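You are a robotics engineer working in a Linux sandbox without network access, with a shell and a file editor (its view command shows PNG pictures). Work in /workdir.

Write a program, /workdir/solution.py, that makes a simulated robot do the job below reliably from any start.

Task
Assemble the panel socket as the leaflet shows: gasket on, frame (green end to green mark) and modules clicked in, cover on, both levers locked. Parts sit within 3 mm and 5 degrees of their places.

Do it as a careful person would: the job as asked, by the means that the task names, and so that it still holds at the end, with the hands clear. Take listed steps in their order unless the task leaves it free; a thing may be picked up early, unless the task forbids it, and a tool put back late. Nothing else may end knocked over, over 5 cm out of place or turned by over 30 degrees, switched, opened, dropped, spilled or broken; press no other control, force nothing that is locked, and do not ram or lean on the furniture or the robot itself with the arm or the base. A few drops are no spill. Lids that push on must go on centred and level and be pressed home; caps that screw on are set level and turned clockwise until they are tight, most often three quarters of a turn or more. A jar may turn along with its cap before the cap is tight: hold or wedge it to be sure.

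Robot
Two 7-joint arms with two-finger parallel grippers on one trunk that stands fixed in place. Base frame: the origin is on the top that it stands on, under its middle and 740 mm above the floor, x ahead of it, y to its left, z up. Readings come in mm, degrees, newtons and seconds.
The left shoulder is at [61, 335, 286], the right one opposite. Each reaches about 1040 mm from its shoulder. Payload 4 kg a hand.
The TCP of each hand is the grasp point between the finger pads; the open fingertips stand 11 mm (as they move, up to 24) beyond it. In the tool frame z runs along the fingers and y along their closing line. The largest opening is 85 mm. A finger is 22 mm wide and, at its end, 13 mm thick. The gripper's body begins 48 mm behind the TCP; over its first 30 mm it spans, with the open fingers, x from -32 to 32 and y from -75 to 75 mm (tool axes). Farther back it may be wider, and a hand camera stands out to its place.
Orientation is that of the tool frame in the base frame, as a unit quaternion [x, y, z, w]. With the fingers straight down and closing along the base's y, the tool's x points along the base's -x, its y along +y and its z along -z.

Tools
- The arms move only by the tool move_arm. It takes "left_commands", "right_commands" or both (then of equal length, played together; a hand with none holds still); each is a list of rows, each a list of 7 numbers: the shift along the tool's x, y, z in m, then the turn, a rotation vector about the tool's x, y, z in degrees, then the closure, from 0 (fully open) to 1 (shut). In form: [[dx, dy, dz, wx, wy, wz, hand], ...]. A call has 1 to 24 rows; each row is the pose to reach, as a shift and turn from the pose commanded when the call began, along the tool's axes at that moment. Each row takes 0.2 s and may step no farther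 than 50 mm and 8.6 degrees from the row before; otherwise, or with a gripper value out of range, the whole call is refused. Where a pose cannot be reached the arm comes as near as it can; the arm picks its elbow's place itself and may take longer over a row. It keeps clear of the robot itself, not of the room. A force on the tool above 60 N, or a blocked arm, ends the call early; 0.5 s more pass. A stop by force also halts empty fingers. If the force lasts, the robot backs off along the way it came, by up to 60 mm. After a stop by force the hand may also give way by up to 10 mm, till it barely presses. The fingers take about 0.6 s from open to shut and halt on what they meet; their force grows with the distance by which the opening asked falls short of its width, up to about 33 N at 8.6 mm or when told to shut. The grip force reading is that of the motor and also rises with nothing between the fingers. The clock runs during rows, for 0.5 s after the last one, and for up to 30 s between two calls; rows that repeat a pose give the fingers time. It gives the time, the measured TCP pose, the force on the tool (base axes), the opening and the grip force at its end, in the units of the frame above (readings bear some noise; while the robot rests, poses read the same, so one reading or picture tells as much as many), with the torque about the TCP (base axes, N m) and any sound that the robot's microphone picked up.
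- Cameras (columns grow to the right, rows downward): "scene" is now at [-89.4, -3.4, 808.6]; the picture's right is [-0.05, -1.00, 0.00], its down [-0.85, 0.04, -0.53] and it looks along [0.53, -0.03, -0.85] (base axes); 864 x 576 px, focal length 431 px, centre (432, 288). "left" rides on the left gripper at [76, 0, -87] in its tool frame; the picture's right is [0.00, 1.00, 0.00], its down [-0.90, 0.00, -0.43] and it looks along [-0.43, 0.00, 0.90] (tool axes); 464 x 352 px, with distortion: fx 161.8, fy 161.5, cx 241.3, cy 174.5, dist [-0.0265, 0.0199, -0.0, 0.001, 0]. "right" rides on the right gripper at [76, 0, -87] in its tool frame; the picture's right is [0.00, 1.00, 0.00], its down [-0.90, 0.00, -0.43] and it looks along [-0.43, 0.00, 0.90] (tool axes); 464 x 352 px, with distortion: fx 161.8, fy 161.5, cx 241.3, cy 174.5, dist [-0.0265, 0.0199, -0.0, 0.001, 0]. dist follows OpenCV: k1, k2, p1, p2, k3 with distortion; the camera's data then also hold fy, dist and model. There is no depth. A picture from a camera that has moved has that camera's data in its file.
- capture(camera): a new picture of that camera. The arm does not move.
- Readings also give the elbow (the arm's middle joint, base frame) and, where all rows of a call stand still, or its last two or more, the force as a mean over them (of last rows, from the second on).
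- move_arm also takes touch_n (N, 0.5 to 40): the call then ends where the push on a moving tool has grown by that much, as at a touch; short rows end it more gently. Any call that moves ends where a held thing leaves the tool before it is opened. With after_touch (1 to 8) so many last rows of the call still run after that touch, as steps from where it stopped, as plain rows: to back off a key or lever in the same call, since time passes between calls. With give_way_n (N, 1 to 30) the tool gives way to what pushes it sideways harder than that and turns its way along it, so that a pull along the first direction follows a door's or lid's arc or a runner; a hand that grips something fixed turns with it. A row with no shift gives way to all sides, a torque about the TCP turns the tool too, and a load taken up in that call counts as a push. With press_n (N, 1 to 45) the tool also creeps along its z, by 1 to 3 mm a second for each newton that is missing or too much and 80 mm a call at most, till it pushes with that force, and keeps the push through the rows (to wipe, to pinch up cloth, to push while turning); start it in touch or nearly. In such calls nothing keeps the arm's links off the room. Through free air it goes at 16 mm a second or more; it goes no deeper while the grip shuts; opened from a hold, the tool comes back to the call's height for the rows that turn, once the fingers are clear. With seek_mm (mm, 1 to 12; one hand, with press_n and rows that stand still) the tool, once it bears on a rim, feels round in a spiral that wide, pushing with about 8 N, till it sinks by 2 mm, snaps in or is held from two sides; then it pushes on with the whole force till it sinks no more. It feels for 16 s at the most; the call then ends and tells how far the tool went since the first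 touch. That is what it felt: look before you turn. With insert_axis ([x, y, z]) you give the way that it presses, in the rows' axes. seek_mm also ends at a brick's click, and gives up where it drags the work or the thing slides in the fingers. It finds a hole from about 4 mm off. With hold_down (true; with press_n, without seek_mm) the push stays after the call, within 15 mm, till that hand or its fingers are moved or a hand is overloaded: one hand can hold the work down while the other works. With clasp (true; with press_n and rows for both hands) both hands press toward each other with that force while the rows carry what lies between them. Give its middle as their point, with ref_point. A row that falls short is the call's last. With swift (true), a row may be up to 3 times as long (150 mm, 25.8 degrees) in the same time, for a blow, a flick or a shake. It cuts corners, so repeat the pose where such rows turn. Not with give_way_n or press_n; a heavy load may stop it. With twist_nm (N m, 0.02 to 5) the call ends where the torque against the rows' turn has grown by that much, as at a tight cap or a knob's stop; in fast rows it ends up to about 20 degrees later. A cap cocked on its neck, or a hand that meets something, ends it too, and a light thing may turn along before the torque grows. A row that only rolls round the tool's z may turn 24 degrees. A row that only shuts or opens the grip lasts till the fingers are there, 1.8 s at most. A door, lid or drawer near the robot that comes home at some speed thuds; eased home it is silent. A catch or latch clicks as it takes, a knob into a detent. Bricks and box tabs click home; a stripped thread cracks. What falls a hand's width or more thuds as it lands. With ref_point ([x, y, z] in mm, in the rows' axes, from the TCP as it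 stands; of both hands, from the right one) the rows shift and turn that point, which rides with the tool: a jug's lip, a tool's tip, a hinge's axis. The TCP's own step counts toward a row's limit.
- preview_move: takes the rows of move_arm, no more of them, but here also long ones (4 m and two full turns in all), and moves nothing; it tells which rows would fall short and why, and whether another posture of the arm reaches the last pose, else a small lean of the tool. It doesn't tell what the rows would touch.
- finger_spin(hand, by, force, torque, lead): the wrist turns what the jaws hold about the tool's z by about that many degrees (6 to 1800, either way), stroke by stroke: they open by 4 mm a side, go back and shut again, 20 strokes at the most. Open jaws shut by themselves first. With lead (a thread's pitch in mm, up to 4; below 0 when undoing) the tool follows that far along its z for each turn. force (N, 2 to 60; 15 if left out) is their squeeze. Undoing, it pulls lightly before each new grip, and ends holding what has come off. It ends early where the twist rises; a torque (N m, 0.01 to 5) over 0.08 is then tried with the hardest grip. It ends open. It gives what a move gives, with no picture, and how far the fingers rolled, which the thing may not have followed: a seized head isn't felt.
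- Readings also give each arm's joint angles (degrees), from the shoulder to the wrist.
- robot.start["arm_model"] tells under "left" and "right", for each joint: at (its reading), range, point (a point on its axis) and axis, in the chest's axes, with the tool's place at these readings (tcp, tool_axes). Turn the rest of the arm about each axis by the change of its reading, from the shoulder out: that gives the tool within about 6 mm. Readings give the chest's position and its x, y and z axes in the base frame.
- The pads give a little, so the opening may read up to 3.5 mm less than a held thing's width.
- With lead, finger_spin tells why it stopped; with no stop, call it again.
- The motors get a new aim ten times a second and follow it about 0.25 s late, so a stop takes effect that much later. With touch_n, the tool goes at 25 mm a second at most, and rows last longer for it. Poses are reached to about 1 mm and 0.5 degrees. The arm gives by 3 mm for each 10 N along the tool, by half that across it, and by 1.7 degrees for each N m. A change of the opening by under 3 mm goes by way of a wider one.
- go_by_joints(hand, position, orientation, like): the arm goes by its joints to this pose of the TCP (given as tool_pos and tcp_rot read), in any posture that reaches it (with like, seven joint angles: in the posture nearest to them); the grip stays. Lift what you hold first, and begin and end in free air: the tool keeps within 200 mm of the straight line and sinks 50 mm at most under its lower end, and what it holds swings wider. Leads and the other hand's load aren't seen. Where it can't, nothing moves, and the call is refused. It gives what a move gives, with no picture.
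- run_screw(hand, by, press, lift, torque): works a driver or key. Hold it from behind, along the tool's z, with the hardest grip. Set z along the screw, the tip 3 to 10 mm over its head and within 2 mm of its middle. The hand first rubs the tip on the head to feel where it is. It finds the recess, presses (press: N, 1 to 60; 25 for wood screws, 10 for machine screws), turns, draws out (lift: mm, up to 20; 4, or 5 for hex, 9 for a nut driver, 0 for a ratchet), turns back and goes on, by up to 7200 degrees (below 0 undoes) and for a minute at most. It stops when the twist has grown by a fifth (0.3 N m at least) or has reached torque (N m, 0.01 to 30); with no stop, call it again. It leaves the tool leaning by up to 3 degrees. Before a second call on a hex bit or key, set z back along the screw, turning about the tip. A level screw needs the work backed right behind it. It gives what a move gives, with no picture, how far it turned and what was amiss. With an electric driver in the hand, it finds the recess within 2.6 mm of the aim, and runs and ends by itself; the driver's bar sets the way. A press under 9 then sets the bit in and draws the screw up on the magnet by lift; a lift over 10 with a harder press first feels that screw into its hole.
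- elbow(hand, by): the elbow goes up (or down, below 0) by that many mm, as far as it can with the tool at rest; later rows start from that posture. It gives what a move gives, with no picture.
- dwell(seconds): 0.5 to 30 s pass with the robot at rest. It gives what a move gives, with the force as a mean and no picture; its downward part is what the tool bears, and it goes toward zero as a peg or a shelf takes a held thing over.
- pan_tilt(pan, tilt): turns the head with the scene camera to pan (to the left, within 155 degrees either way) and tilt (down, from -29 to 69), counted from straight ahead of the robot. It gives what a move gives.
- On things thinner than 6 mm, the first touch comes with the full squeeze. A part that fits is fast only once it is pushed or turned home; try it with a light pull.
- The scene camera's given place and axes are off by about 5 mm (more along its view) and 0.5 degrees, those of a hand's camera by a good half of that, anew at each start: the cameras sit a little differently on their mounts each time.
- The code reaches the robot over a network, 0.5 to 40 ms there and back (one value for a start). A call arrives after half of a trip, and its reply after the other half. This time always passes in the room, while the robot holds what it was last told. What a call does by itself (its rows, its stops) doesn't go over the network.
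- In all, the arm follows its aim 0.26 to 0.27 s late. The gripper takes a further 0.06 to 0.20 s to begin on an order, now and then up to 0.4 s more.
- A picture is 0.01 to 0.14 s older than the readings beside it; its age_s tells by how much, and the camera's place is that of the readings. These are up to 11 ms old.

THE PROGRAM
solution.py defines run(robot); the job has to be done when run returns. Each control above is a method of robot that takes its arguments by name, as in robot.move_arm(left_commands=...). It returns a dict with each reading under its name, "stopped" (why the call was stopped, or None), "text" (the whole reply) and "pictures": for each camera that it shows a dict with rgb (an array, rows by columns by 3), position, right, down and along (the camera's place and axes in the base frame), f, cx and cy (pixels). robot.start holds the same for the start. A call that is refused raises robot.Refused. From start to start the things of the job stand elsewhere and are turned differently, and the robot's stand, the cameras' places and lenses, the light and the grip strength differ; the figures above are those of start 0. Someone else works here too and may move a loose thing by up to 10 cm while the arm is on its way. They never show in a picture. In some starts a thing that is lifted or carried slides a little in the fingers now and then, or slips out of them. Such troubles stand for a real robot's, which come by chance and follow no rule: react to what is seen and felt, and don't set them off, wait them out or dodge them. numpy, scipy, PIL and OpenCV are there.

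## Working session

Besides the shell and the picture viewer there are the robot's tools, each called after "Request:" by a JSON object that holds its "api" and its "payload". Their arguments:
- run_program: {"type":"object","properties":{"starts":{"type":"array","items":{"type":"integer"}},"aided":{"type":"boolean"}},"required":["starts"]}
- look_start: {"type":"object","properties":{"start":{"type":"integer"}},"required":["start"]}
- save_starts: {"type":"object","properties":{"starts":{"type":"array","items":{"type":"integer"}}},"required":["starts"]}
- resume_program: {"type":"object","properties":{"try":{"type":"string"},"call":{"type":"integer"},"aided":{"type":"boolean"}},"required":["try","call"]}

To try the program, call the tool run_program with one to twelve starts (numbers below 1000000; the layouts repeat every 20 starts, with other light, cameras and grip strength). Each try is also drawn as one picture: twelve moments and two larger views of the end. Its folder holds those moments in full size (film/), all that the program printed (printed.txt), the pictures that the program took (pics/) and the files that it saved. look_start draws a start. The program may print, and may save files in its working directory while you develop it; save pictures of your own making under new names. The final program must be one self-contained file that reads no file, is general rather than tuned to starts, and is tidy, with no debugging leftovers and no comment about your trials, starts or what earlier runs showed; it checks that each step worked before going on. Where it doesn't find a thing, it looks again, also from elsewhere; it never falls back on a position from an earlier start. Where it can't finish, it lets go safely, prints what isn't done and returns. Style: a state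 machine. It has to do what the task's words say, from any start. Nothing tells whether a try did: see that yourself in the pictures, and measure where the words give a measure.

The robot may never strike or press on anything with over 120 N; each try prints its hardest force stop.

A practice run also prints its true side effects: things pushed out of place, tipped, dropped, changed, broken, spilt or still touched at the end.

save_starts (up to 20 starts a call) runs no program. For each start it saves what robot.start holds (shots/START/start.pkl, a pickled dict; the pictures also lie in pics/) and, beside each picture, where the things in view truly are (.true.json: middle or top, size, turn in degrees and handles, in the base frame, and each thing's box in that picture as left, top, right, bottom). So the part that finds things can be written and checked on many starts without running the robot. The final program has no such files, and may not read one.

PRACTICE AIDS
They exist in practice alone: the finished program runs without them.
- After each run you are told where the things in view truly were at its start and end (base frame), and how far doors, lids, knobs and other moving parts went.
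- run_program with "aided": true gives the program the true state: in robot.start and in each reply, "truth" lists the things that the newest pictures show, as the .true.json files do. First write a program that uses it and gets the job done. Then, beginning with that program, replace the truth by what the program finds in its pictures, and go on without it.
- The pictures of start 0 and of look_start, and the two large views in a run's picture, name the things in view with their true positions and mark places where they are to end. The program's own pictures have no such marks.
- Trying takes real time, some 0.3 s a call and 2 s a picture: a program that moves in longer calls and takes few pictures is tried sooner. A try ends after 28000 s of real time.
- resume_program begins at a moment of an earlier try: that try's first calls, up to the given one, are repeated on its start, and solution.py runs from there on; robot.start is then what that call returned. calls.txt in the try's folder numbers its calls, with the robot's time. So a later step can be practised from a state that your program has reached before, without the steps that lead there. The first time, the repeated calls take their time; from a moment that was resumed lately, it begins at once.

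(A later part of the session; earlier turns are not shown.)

```bash
cd /workdir; export OMP_NUM_THREADS=1; cat dev/ver.py | head -50; python3 dev/ver.py /tmp/v.png 040_start111:460:36:135 040_start112:530:36:45 040_start115:530:-35:135 040_start116:530:-35:135
```

```text
"""montage: for each run, top views of the socket rectified from the last pictures in which it shows without cover"""
import sys, glob, json, os, re, numpy as np, cv2
def proj(d, P):
    L = (P - d['position']) @ np.array([d['right'], d['down'], d['along']]).T
    x, y = L[..., 0] / L[..., 2], L[..., 1] / L[..., 2]
    k1, k2, p1, p2, k3 = d.get('dist', [0] * 5); r2 = x * x + y * y; s = 1 + r2 * (k1 + r2 * k2)
    return np.stack([x * s * d['f'] + d['cx'], y * s * d.get('fy', d['f']) + d['cy']], -1), L[..., 2]
rows = []
for arg in sys.argv[2:]:
    run, x, y, yaw = arg.split(':'); c = np.array([float(x), float(y), 98.]); a = np.radians(float(yaw))
    u, v = np.meshgrid(np.linspace(-100, 100, 260), np.linspace(65, -65, 170))
    P = c + u[..., None] * [np.cos(a), np.sin(a), 0] + v[..., None] * [-np.sin(a), np.cos(a), 0]
    tiles = []
    for f in sorted(glob.glob(f'runs/{run}/pics/*.json'), key=lambda f: -int(os.path.basename(f).split('_')[0])):
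        d = json.load(open(f)); d = d.get('camera_data', d)
        if 'scene' in f or 'position' not in d: continue
        px, z = proj(d, P); img = cv2.imread(f[:-4] + 'png')
        core = px[60:110, 60:200]
        if z.min() < 30 or z.mean() > 330 or core.min() < 0 or core[..., 0].max() > 464 or core[..., 1].max() > 352: continue
        t = cv2.remap(img, px.astype(np.float32), None, cv2.INTER_CUBIC)
        hsv = cv2.cvtColor(t[60:110, 60:200], cv2.COLOR_BGR2HSV)
        col = (hsv[..., 1] > 90).mean()
        if tiles and col < 0.2: continue
        cv2.putText(t, run[4:] + ' ' + os.path.basename(f)[:3], (2, 12), 0, .45, (0, 0, 255)); tiles.append(t)
        if len(tiles) == 5: break
    tiles += [np.zeros_like(tiles[0])] * (5 - len(tiles)); rows.append(np.hstack(tiles))
cv2.imwrite(sys.argv[1], np.vstack(rows))
```

View /workdir/runs/040_start112/film.png

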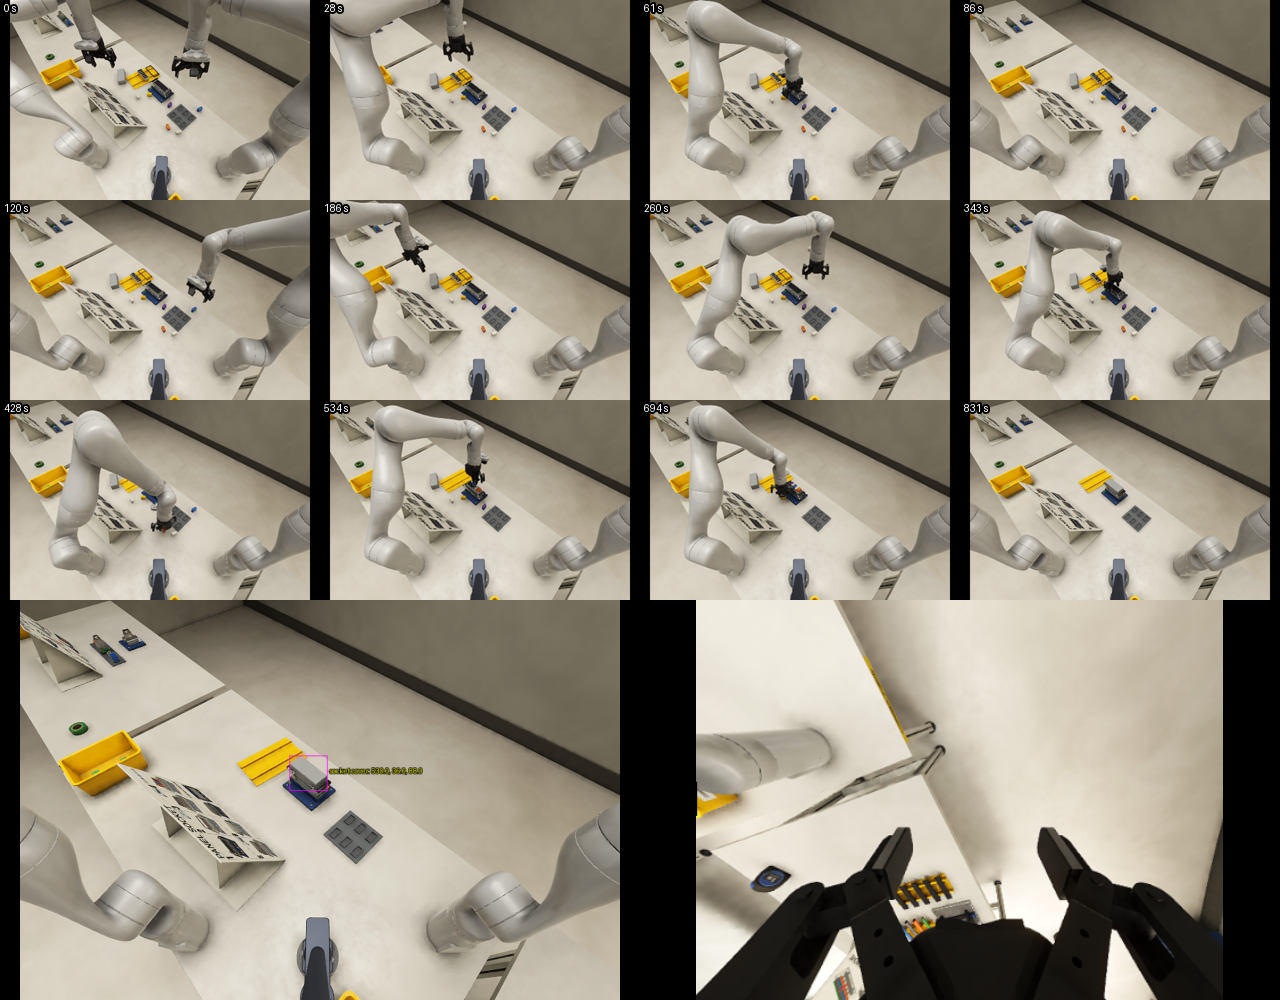

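View /tmp/v.png

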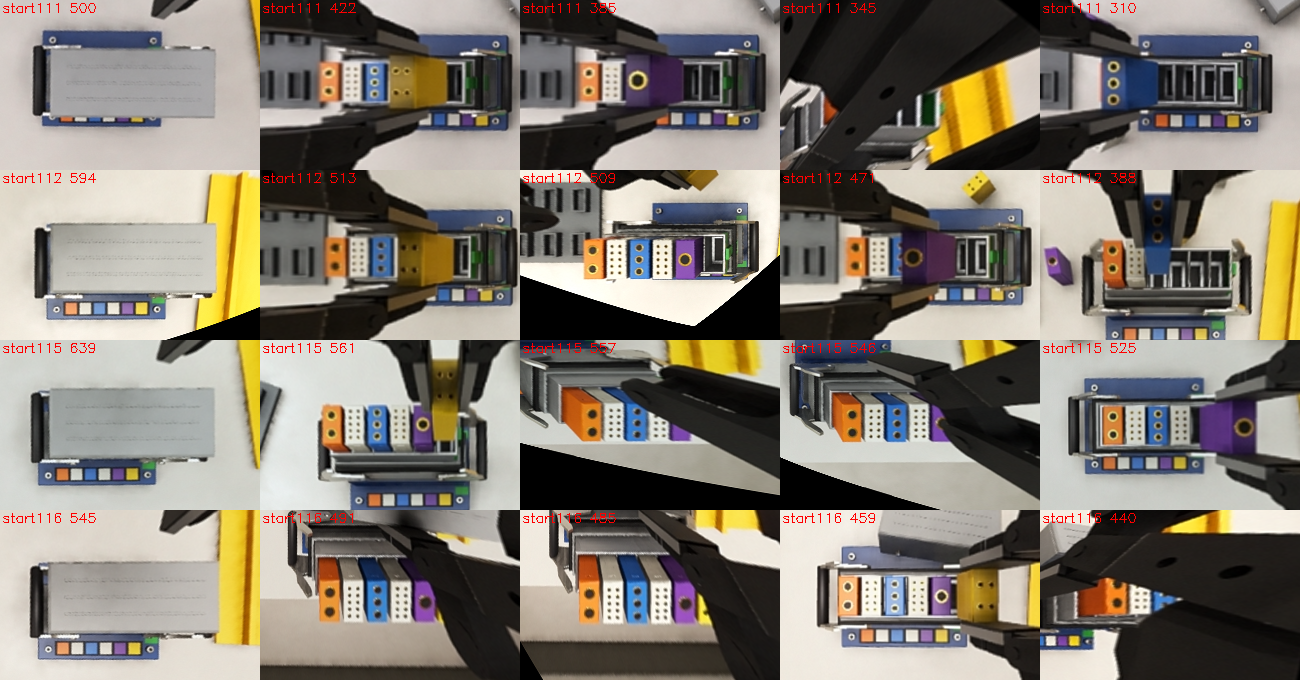

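Request:
{"api": "run_program", "payload": {"starts": [99,100,101,104,105,106,107,108]}}

```text
start 99: the program ran to its end; ended at 825 s after 503 calls; force stops 0; side effects: none; picture: runs/041_start99/film.png
truly, at the start (base frame, mm): gasket middle [626.0, 316.0, 17.0], turned 14.0 degrees; socket cover middle [568.0, 480.0, 35.0], turned -152.0 degrees; module frame middle [607.0, 399.0, 25.0], turned 14.0 degrees; orange power module middle [304.0, 213.0, 17.0], turned -51.0 degrees; white signal module middle [197.0, -55.0, 17.0], turned -59.0 degrees; blue air module middle [382.0, 113.0, 17.0], turned 147.0 degrees; white signal module middle [272.0, 256.0, 17.0], turned -159.0 degrees; purple data module middle [397.0, 22.0, 17.0], turned 172.0 degrees; yellow brake module middle [563.0, 221.0, 17.0], turned -9.0 degrees; left locking lever middle [408.0, 125.0, 52.0], turned to 45.0 degrees (shut 0.0, open 45.0); leaflet middle [287.0, 519.0, 133.0], turned 32.0 degrees; ribbed parts board middle [606.0, 399.0, 7.0], turned 14.0 degrees; module stand middle [272.0, 32.0, 6.0], turned 45.0 degrees; right locking lever middle [512.0, 229.0, 52.0], turned to 45.0 degrees (shut 0.0, open 45.0)
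truly, at the end (base frame, mm): socket cover middle [459.0, 176.0, 88.0], turned -135.0 degrees; leaflet middle [287.0, 519.0, 133.0], turned 32.0 degrees
truly, parts that move: left locking lever turns from 0 (shut) to 45 (open) degrees: 45 at the start, -0 to 45 on the way, -0 at the end; right locking lever turns from 0 (shut) to 45 (open) degrees: 45 at the start, -0 to 45 on the way, -0 at the end
The socket is assembled.

start 100: the program ran to its end; ended at 684 s after 437 calls; force stops 0; side effects: none; picture: runs/041_start100/film.png
truly, at the start (base frame, mm): gasket middle [708.0, 126.0, 17.0], turned 70.0 degrees; socket cover middle [589.0, 178.0, 31.0], turned 150.0 degrees; module frame middle [412.0, 131.0, 11.0], turned 118.0 degrees; orange power module middle [319.0, -18.0, 17.0], turned -146.0 degrees; white signal module middle [375.0, -233.0, 17.0], turned -140.0 degrees; blue air module middle [247.0, 36.0, 17.0], turned -89.0 degrees; white signal module middle [504.0, 56.0, 17.0], turned 135.0 degrees; purple data module middle [440.0, -167.0, 17.0], turned -130.0 degrees; yellow brake module middle [157.0, -214.0, 17.0], turned -170.0 degrees; left locking lever middle [408.0, -87.0, 52.0], turned to 45.0 degrees (shut 0.0, open 45.0); leaflet middle [223.0, 242.0, 133.0], turned 47.0 degrees; module stand middle [272.0, -180.0, 6.0], turned 45.0 degrees; right locking lever middle [511.0, 16.0, 52.0], turned to 45.0 degrees (shut 0.0, open 45.0); ribbed parts board middle [628.0, 155.0, 7.0], turned 70.0 degrees
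truly, at the end (base frame, mm): gasket middle [460.0, -35.0, 65.0], turned 45.0 degrees; socket cover middle [459.0, -36.0, 88.0], turned 45.0 degrees
truly, parts that move: left locking lever turns from 0 (shut) to 45 (open) degrees: 45 at the start, -0 to 45 on the way, 0 at the end; right locking lever turns from 0 (shut) to 45 (open) degrees: 45 at the start, -0 to 45 on the way, -0 at the end
The socket is assembled.

start 101: the program ran to its end; ended at 659 s after 419 calls; force stops 0; side effects: none; picture: runs/041_start101/film.png
truly, at the start (base frame, mm): gasket middle [711.0, 214.0, 17.0], turned 45.0 degrees; socket cover middle [590.0, 334.0, 35.0], turned 45.0 degrees; module frame middle [651.0, 275.0, 25.0], turned 45.0 degrees; orange power module middle [279.0, 73.0, 17.0], turned -141.0 degrees; white signal module middle [524.0, 143.0, 17.0], turned -31.0 degrees; blue air module middle [222.0, -27.0, 17.0], turned 8.0 degrees; white signal module middle [405.0, 162.0, 17.0], turned 147.0 degrees; purple data module middle [179.0, 30.0, 17.0], turned 155.0 degrees; yellow brake module middle [694.0, 89.0, 17.0], turned -8.0 degrees; leaflet middle [335.0, 354.0, 133.0], turned 51.0 degrees; left locking lever middle [478.0, -17.0, 52.0], turned to 45.0 degrees (shut 0.0, open 45.0); module stand middle [343.0, -110.0, 6.0], turned 45.0 degrees; right locking lever middle [582.0, 87.0, 52.0], turned to 45.0 degrees (shut 0.0, open 45.0); ribbed parts board middle [650.0, 274.0, 7.0], turned 45.0 degrees
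truly, at the end (base frame, mm): gasket middle [530.0, 36.0, 65.0], turned 45.0 degrees; socket cover middle [531.0, 35.0, 88.0], turned 45.0 degrees
truly, parts that move: left locking lever turns from 0 (shut) to 45 (open) degrees: 45 at the start, -0 to 45 on the way, -0 at the end; right locking lever turns from 0 (shut) to 45 (open) degrees: 45 at the start, -0 to 45 on the way, 0 at the end
The socket is assembled.

start 104: the program ran to its end; ended at 710 s after 444 calls; force stops 0; side effects: none; picture: runs/041_start104/film.png
truly, at the start (base frame, mm): gasket middle [214.0, 196.0, 17.0], turned 139.0 degrees; socket cover middle [70.0, 162.0, 24.0], turned 62.0 degrees; module frame middle [331.0, 259.0, 11.0], turned -45.0 degrees; orange power module middle [449.0, 80.0, 17.0], turned 44.0 degrees; white signal module middle [375.0, -66.0, 17.0], turned -51.0 degrees; blue air module middle [321.0, -95.0, 17.0], turned 65.0 degrees; white signal module middle [640.0, -72.0, 17.0], turned -20.0 degrees; purple data module middle [422.0, -96.0, 17.0], turned 43.0 degrees; yellow brake module middle [518.0, -276.0, 17.0], turned 143.0 degrees; right locking lever middle [337.0, 87.0, 52.0], turned to 45.0 degrees (shut 0.0, open 45.0); leaflet middle [269.0, -262.0, 133.0], turned 128.0 degrees; left locking lever middle [441.0, -17.0, 52.0], turned to 45.0 degrees (shut 0.0, open 45.0); module stand middle [534.0, -152.0, 6.0], turned 135.0 degrees; ribbed parts board middle [157.0, 132.0, 7.0], turned 139.0 degrees
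truly, at the end (base frame, mm): socket cover middle [389.0, 35.0, 88.0], turned 135.0 degrees; yellow brake module middle [358.0, 66.0, 84.0], turned 135.0 degrees; connector hood middle [424.0, -719.0, 28.0], turned 140.0 degrees; bench bin middle [467.0, -693.0, 43.0], turned 135.0 degrees; connector hood middle [497.0, -654.0, 28.0], turned 130.0 degrees
truly, parts that move: right locking lever turns from 0 (shut) to 45 (open) degrees: 45 at the start, -0 to 45 on the way, 0 at the end; left locking lever turns from 0 (shut) to 45 (open) degrees: 45 at the start, -0 to 45 on the way, -0 at the end
The socket is assembled.

start 105: the program ran to its end; ended at 889 s after 579 calls; force stops 0; side effects: none; picture: runs/041_start105/film.png
truly, at the start (base frame, mm): gasket middle [374.0, 171.0, 17.0], turned 134.0 degrees; socket cover middle [259.0, 146.0, 31.0], turned 113.0 degrees; module frame middle [366.0, -103.0, 11.0], turned -99.0 degrees; orange power module middle [595.0, -151.0, 17.0], turned -172.0 degrees; white signal module middle [632.0, -118.0, 17.0], turned 179.0 degrees; blue air module middle [535.0, -207.0, 17.0], turned 105.0 degrees; white signal module middle [575.0, -315.0, 17.0], turned -117.0 degrees; purple data module middle [666.0, -17.0, 17.0], turned -103.0 degrees; yellow brake module middle [480.0, -298.0, 17.0], turned 166.0 degrees; leaflet middle [321.0, -328.0, 133.0], turned 133.0 degrees; right locking lever middle [478.0, 16.0, 52.0], turned to 45.0 degrees (shut 0.0, open 45.0); module stand middle [675.0, -223.0, 6.0], turned 135.0 degrees; left locking lever middle [582.0, -87.0, 52.0], turned to 45.0 degrees (shut 0.0, open 45.0); ribbed parts board middle [313.0, 112.0, 7.0], turned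 134.0 degrees
truly, at the end (base frame, mm): gasket middle [531.0, -35.0, 65.0], turned -45.0 degrees; socket cover middle [531.0, -35.0, 88.0], turned -45.0 degrees
truly, parts that move: right locking lever turns from 0 (shut) to 45 (open) degrees: 45 at the start, -0 to 45 on the way, -0 at the end; left locking lever turns from 0 (shut) to 45 (open) degrees: 45 at the start, -0 to 45 on the way, -0 at the end
insert: the right arm was stopped on its way
recover: the yellow module has been dropped
The socket is assembled.

start 106: the program ran to its end; ended at 797 s after 532 calls; force stops 0; side effects: none; picture: runs/041_start106/film.png
truly, at the start (base frame, mm): gasket middle [326.0, 190.0, 17.0], turned 129.0 degrees; socket cover middle [241.0, 35.0, 31.0], turned -85.0 degrees; module frame middle [351.0, -54.0, 11.0], turned -50.0 degrees; orange power module middle [698.0, -237.0, 17.0], turned -146.0 degrees; white signal module middle [629.0, -27.0, 17.0], turned 70.0 degrees; blue air module middle [486.0, 128.0, 17.0], turned -173.0 degrees; white signal module middle [602.0, -288.0, 17.0], turned -102.0 degrees; purple data module middle [562.0, 86.0, 17.0], turned 180.0 degrees; yellow brake module middle [463.0, -94.0, 17.0], turned 83.0 degrees; right locking lever middle [408.0, 87.0, 52.0], turned to 45.0 degrees (shut 0.0, open 45.0); leaflet middle [269.0, -264.0, 133.0], turned 135.0 degrees; left locking lever middle [511.0, -17.0, 52.0], turned to 45.0 degrees (shut 0.0, open 45.0); ribbed parts board middle [261.0, 136.0, 7.0], turned 129.0 degrees; module stand middle [605.0, -152.0, 6.0], turned 135.0 degrees
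truly, at the end (base frame, mm): gasket middle [459.0, 36.0, 65.0], turned 135.0 degrees; socket cover middle [460.0, 35.0, 88.0], turned -45.0 degrees; module frame middle [459.0, 36.0, 75.0], turned 135.0 degrees; orange power module middle [491.0, 4.0, 84.0], turned -45.0 degrees; blue air module middle [466.0, 29.0, 84.0], turned 135.0 degrees; white signal module middle [478.0, 17.0, 84.0], turned -45.0 degrees; purple data module middle [441.0, 54.0, 84.0], turned -45.0 degrees; yellow brake module middle [429.0, 66.0, 84.0], turned 135.0 degrees; connector hood middle [494.0, -719.0, 28.0], turned 140.0 degrees
truly, parts that move: right locking lever turns from 0 (shut) to 45 (open) degrees: 45 at the start, -0 to 45 on the way, 0 at the end; left locking lever turns from 0 (shut) to 45 (open) degrees: 45 at the start, -0 to 45 on the way, 0 at the end
check: the gasket doesn't sit in its place
The socket is assembled.

start 107: the program ran to its end; ended at 872 s after 519 calls; force stops 0; side effects: none; picture: runs/041_start107/film.png
truly, at the start (base frame, mm): gasket middle [423.0, 155.0, 17.0], turned 121.0 degrees; socket cover middle [411.0, -62.0, 28.0], turned -110.0 degrees; module frame middle [355.0, 135.0, 25.0], turned -71.0 degrees; orange power module middle [770.0, -336.0, 17.0], turned 96.0 degrees; white signal module middle [591.0, 14.0, 17.0], turned 59.0 degrees; blue air module middle [629.0, -170.0, 23.0], turned -125.0 degrees; white signal module middle [479.0, -150.0, 17.0], turned -98.0 degrees; purple data module middle [367.0, -185.0, 17.0], turned -78.0 degrees; yellow brake module middle [551.0, -270.0, 17.0], turned 47.0 degrees; right locking lever middle [478.0, 16.0, 52.0], turned to 45.0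 degrees (shut 0.0, open 45.0); ribbed parts board middle [351.0, 111.0, 7.0], turned 121.0 degrees; leaflet middle [274.0, -294.0, 133.0], turned 133.0 degrees; left locking lever middle [582.0, -87.0, 52.0], turned to 45.0 degrees (shut 0.0, open 45.0); module stand middle [646.0, -197.0, 6.0], turned 129.0 degrees
truly, at the end (base frame, mm): gasket middle [531.0, -36.0, 65.0], turned -45.0 degrees; socket cover middle [531.0, -35.0, 88.0], turned 135.0 degrees
truly, parts that move: right locking lever turns from 0 (shut) to 45 (open) degrees: 45 at the start, -0 to 45 on the way, -0 at the end; left locking lever turns from 0 (shut) to 45 (open) degrees: 45 at the start, -0 to 45 on the way, -0 at the end
look: the blue module is no longer where it was
The socket is assembled.

start 108: the program ran to its end; ended at 746 s after 493 calls; force stops 0; side effects: none; picture: runs/041_start108/film.png
truly, at the start (base frame, mm): gasket middle [467.0, 130.0, 17.0], turned 117.0 degrees; socket cover middle [281.0, 42.0, 27.0], turned -56.0 degrees; module frame middle [432.0, 8.0, 26.0], turned 93.0 degrees; orange power module middle [800.0, -273.0, 17.0], turned 115.0 degrees; white signal module middle [501.0, -110.0, 17.0], turned 36.0 degrees; blue air module middle [483.0, -159.0, 17.0], turned 41.0 degrees; white signal module middle [624.0, 6.0, 17.0], turned -97.0 degrees; purple data module middle [397.0, -138.0, 17.0], turned 29.0 degrees; yellow brake module middle [665.0, -87.0, 17.0], turned -162.0 degrees; right locking lever middle [478.0, 16.0, 52.0], turned to 45.0 degrees (shut 0.0, open 45.0); ribbed parts board middle [391.0, 92.0, 7.0], turned 117.0 degrees; leaflet middle [253.0, -249.0, 133.0], turned 136.0 degrees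; left locking lever middle [582.0, -87.0, 52.0], turned to 45.0 degrees (shut 0.0, open 45.0); module stand middle [675.0, -223.0, 6.0], turned 135.0 degrees
truly, at the end (base frame, mm): gasket middle [530.0, -35.0, 65.0], turned -45.0 degrees; socket cover middle [530.0, -35.0, 88.0], turned 135.0 degrees; module frame middle [529.0, -34.0, 75.0], turned 135.0 degrees; orange power module middle [561.0, -66.0, 84.0], turned 135.0 degrees; white signal module middle [549.0, -54.0, 84.0], turned -45.0 degrees; blue air module middle [537.0, -42.0, 84.0], turned 135.0 degrees; white signal module middle [524.0, -29.0, 84.0], turned -45.0 degrees; purple data module middle [512.0, -17.0, 84.0], turned -45.0 degrees; yellow brake module middle [499.0, -4.0, 84.0], turned -44.0 degrees
truly, parts that move: right locking lever turns from 0 (shut) to 45 (open) degrees: 45 at the start, -0 to 45 on the way, -0 at the end; left locking lever turns from 0 (shut) to 45 (open) degrees: 45 at the start, -0 to 45 on the way, -0 at the end
The socket is assembled.
```

```bash
cd /workdir; export OMP_NUM_THREADS=1; python3 dev/ver.py /tmp/v.png 041_start99:459:176:45 041_start100:459:-36:45 041_start101:530:35:45 041_start104:389:35:135 041_start105:530:-35:135 041_start107:530:-35:135; for r in 041_start105 040_start117 041_start106; do echo == $r; cat runs/$r/printed.txt; grep -n -i "thud\|left the\|stopp\|slip" runs/$r/calls.txt | head -20; done; head -5 runs/041_start105/calls.txt
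```

```text
== 041_start105
insert: the right arm was stopped on its way
recover: the yellow module has been dropped
The socket is assembled.
== 040_start117
grasp: the frame has left the fingers
recover: the frame has been dropped
grasp: the yellow module has left the fingers
recover: the yellow module has been dropped
The socket is assembled.
== 041_start106
check: the gasket doesn't sit in its place
The socket is assembled.
1 1.0 s move_arm
2 2.3 s move_arm
3 3.2 s move_arm
4 15.8 s go_by_joints
5 20.5 s go_by_joints
```

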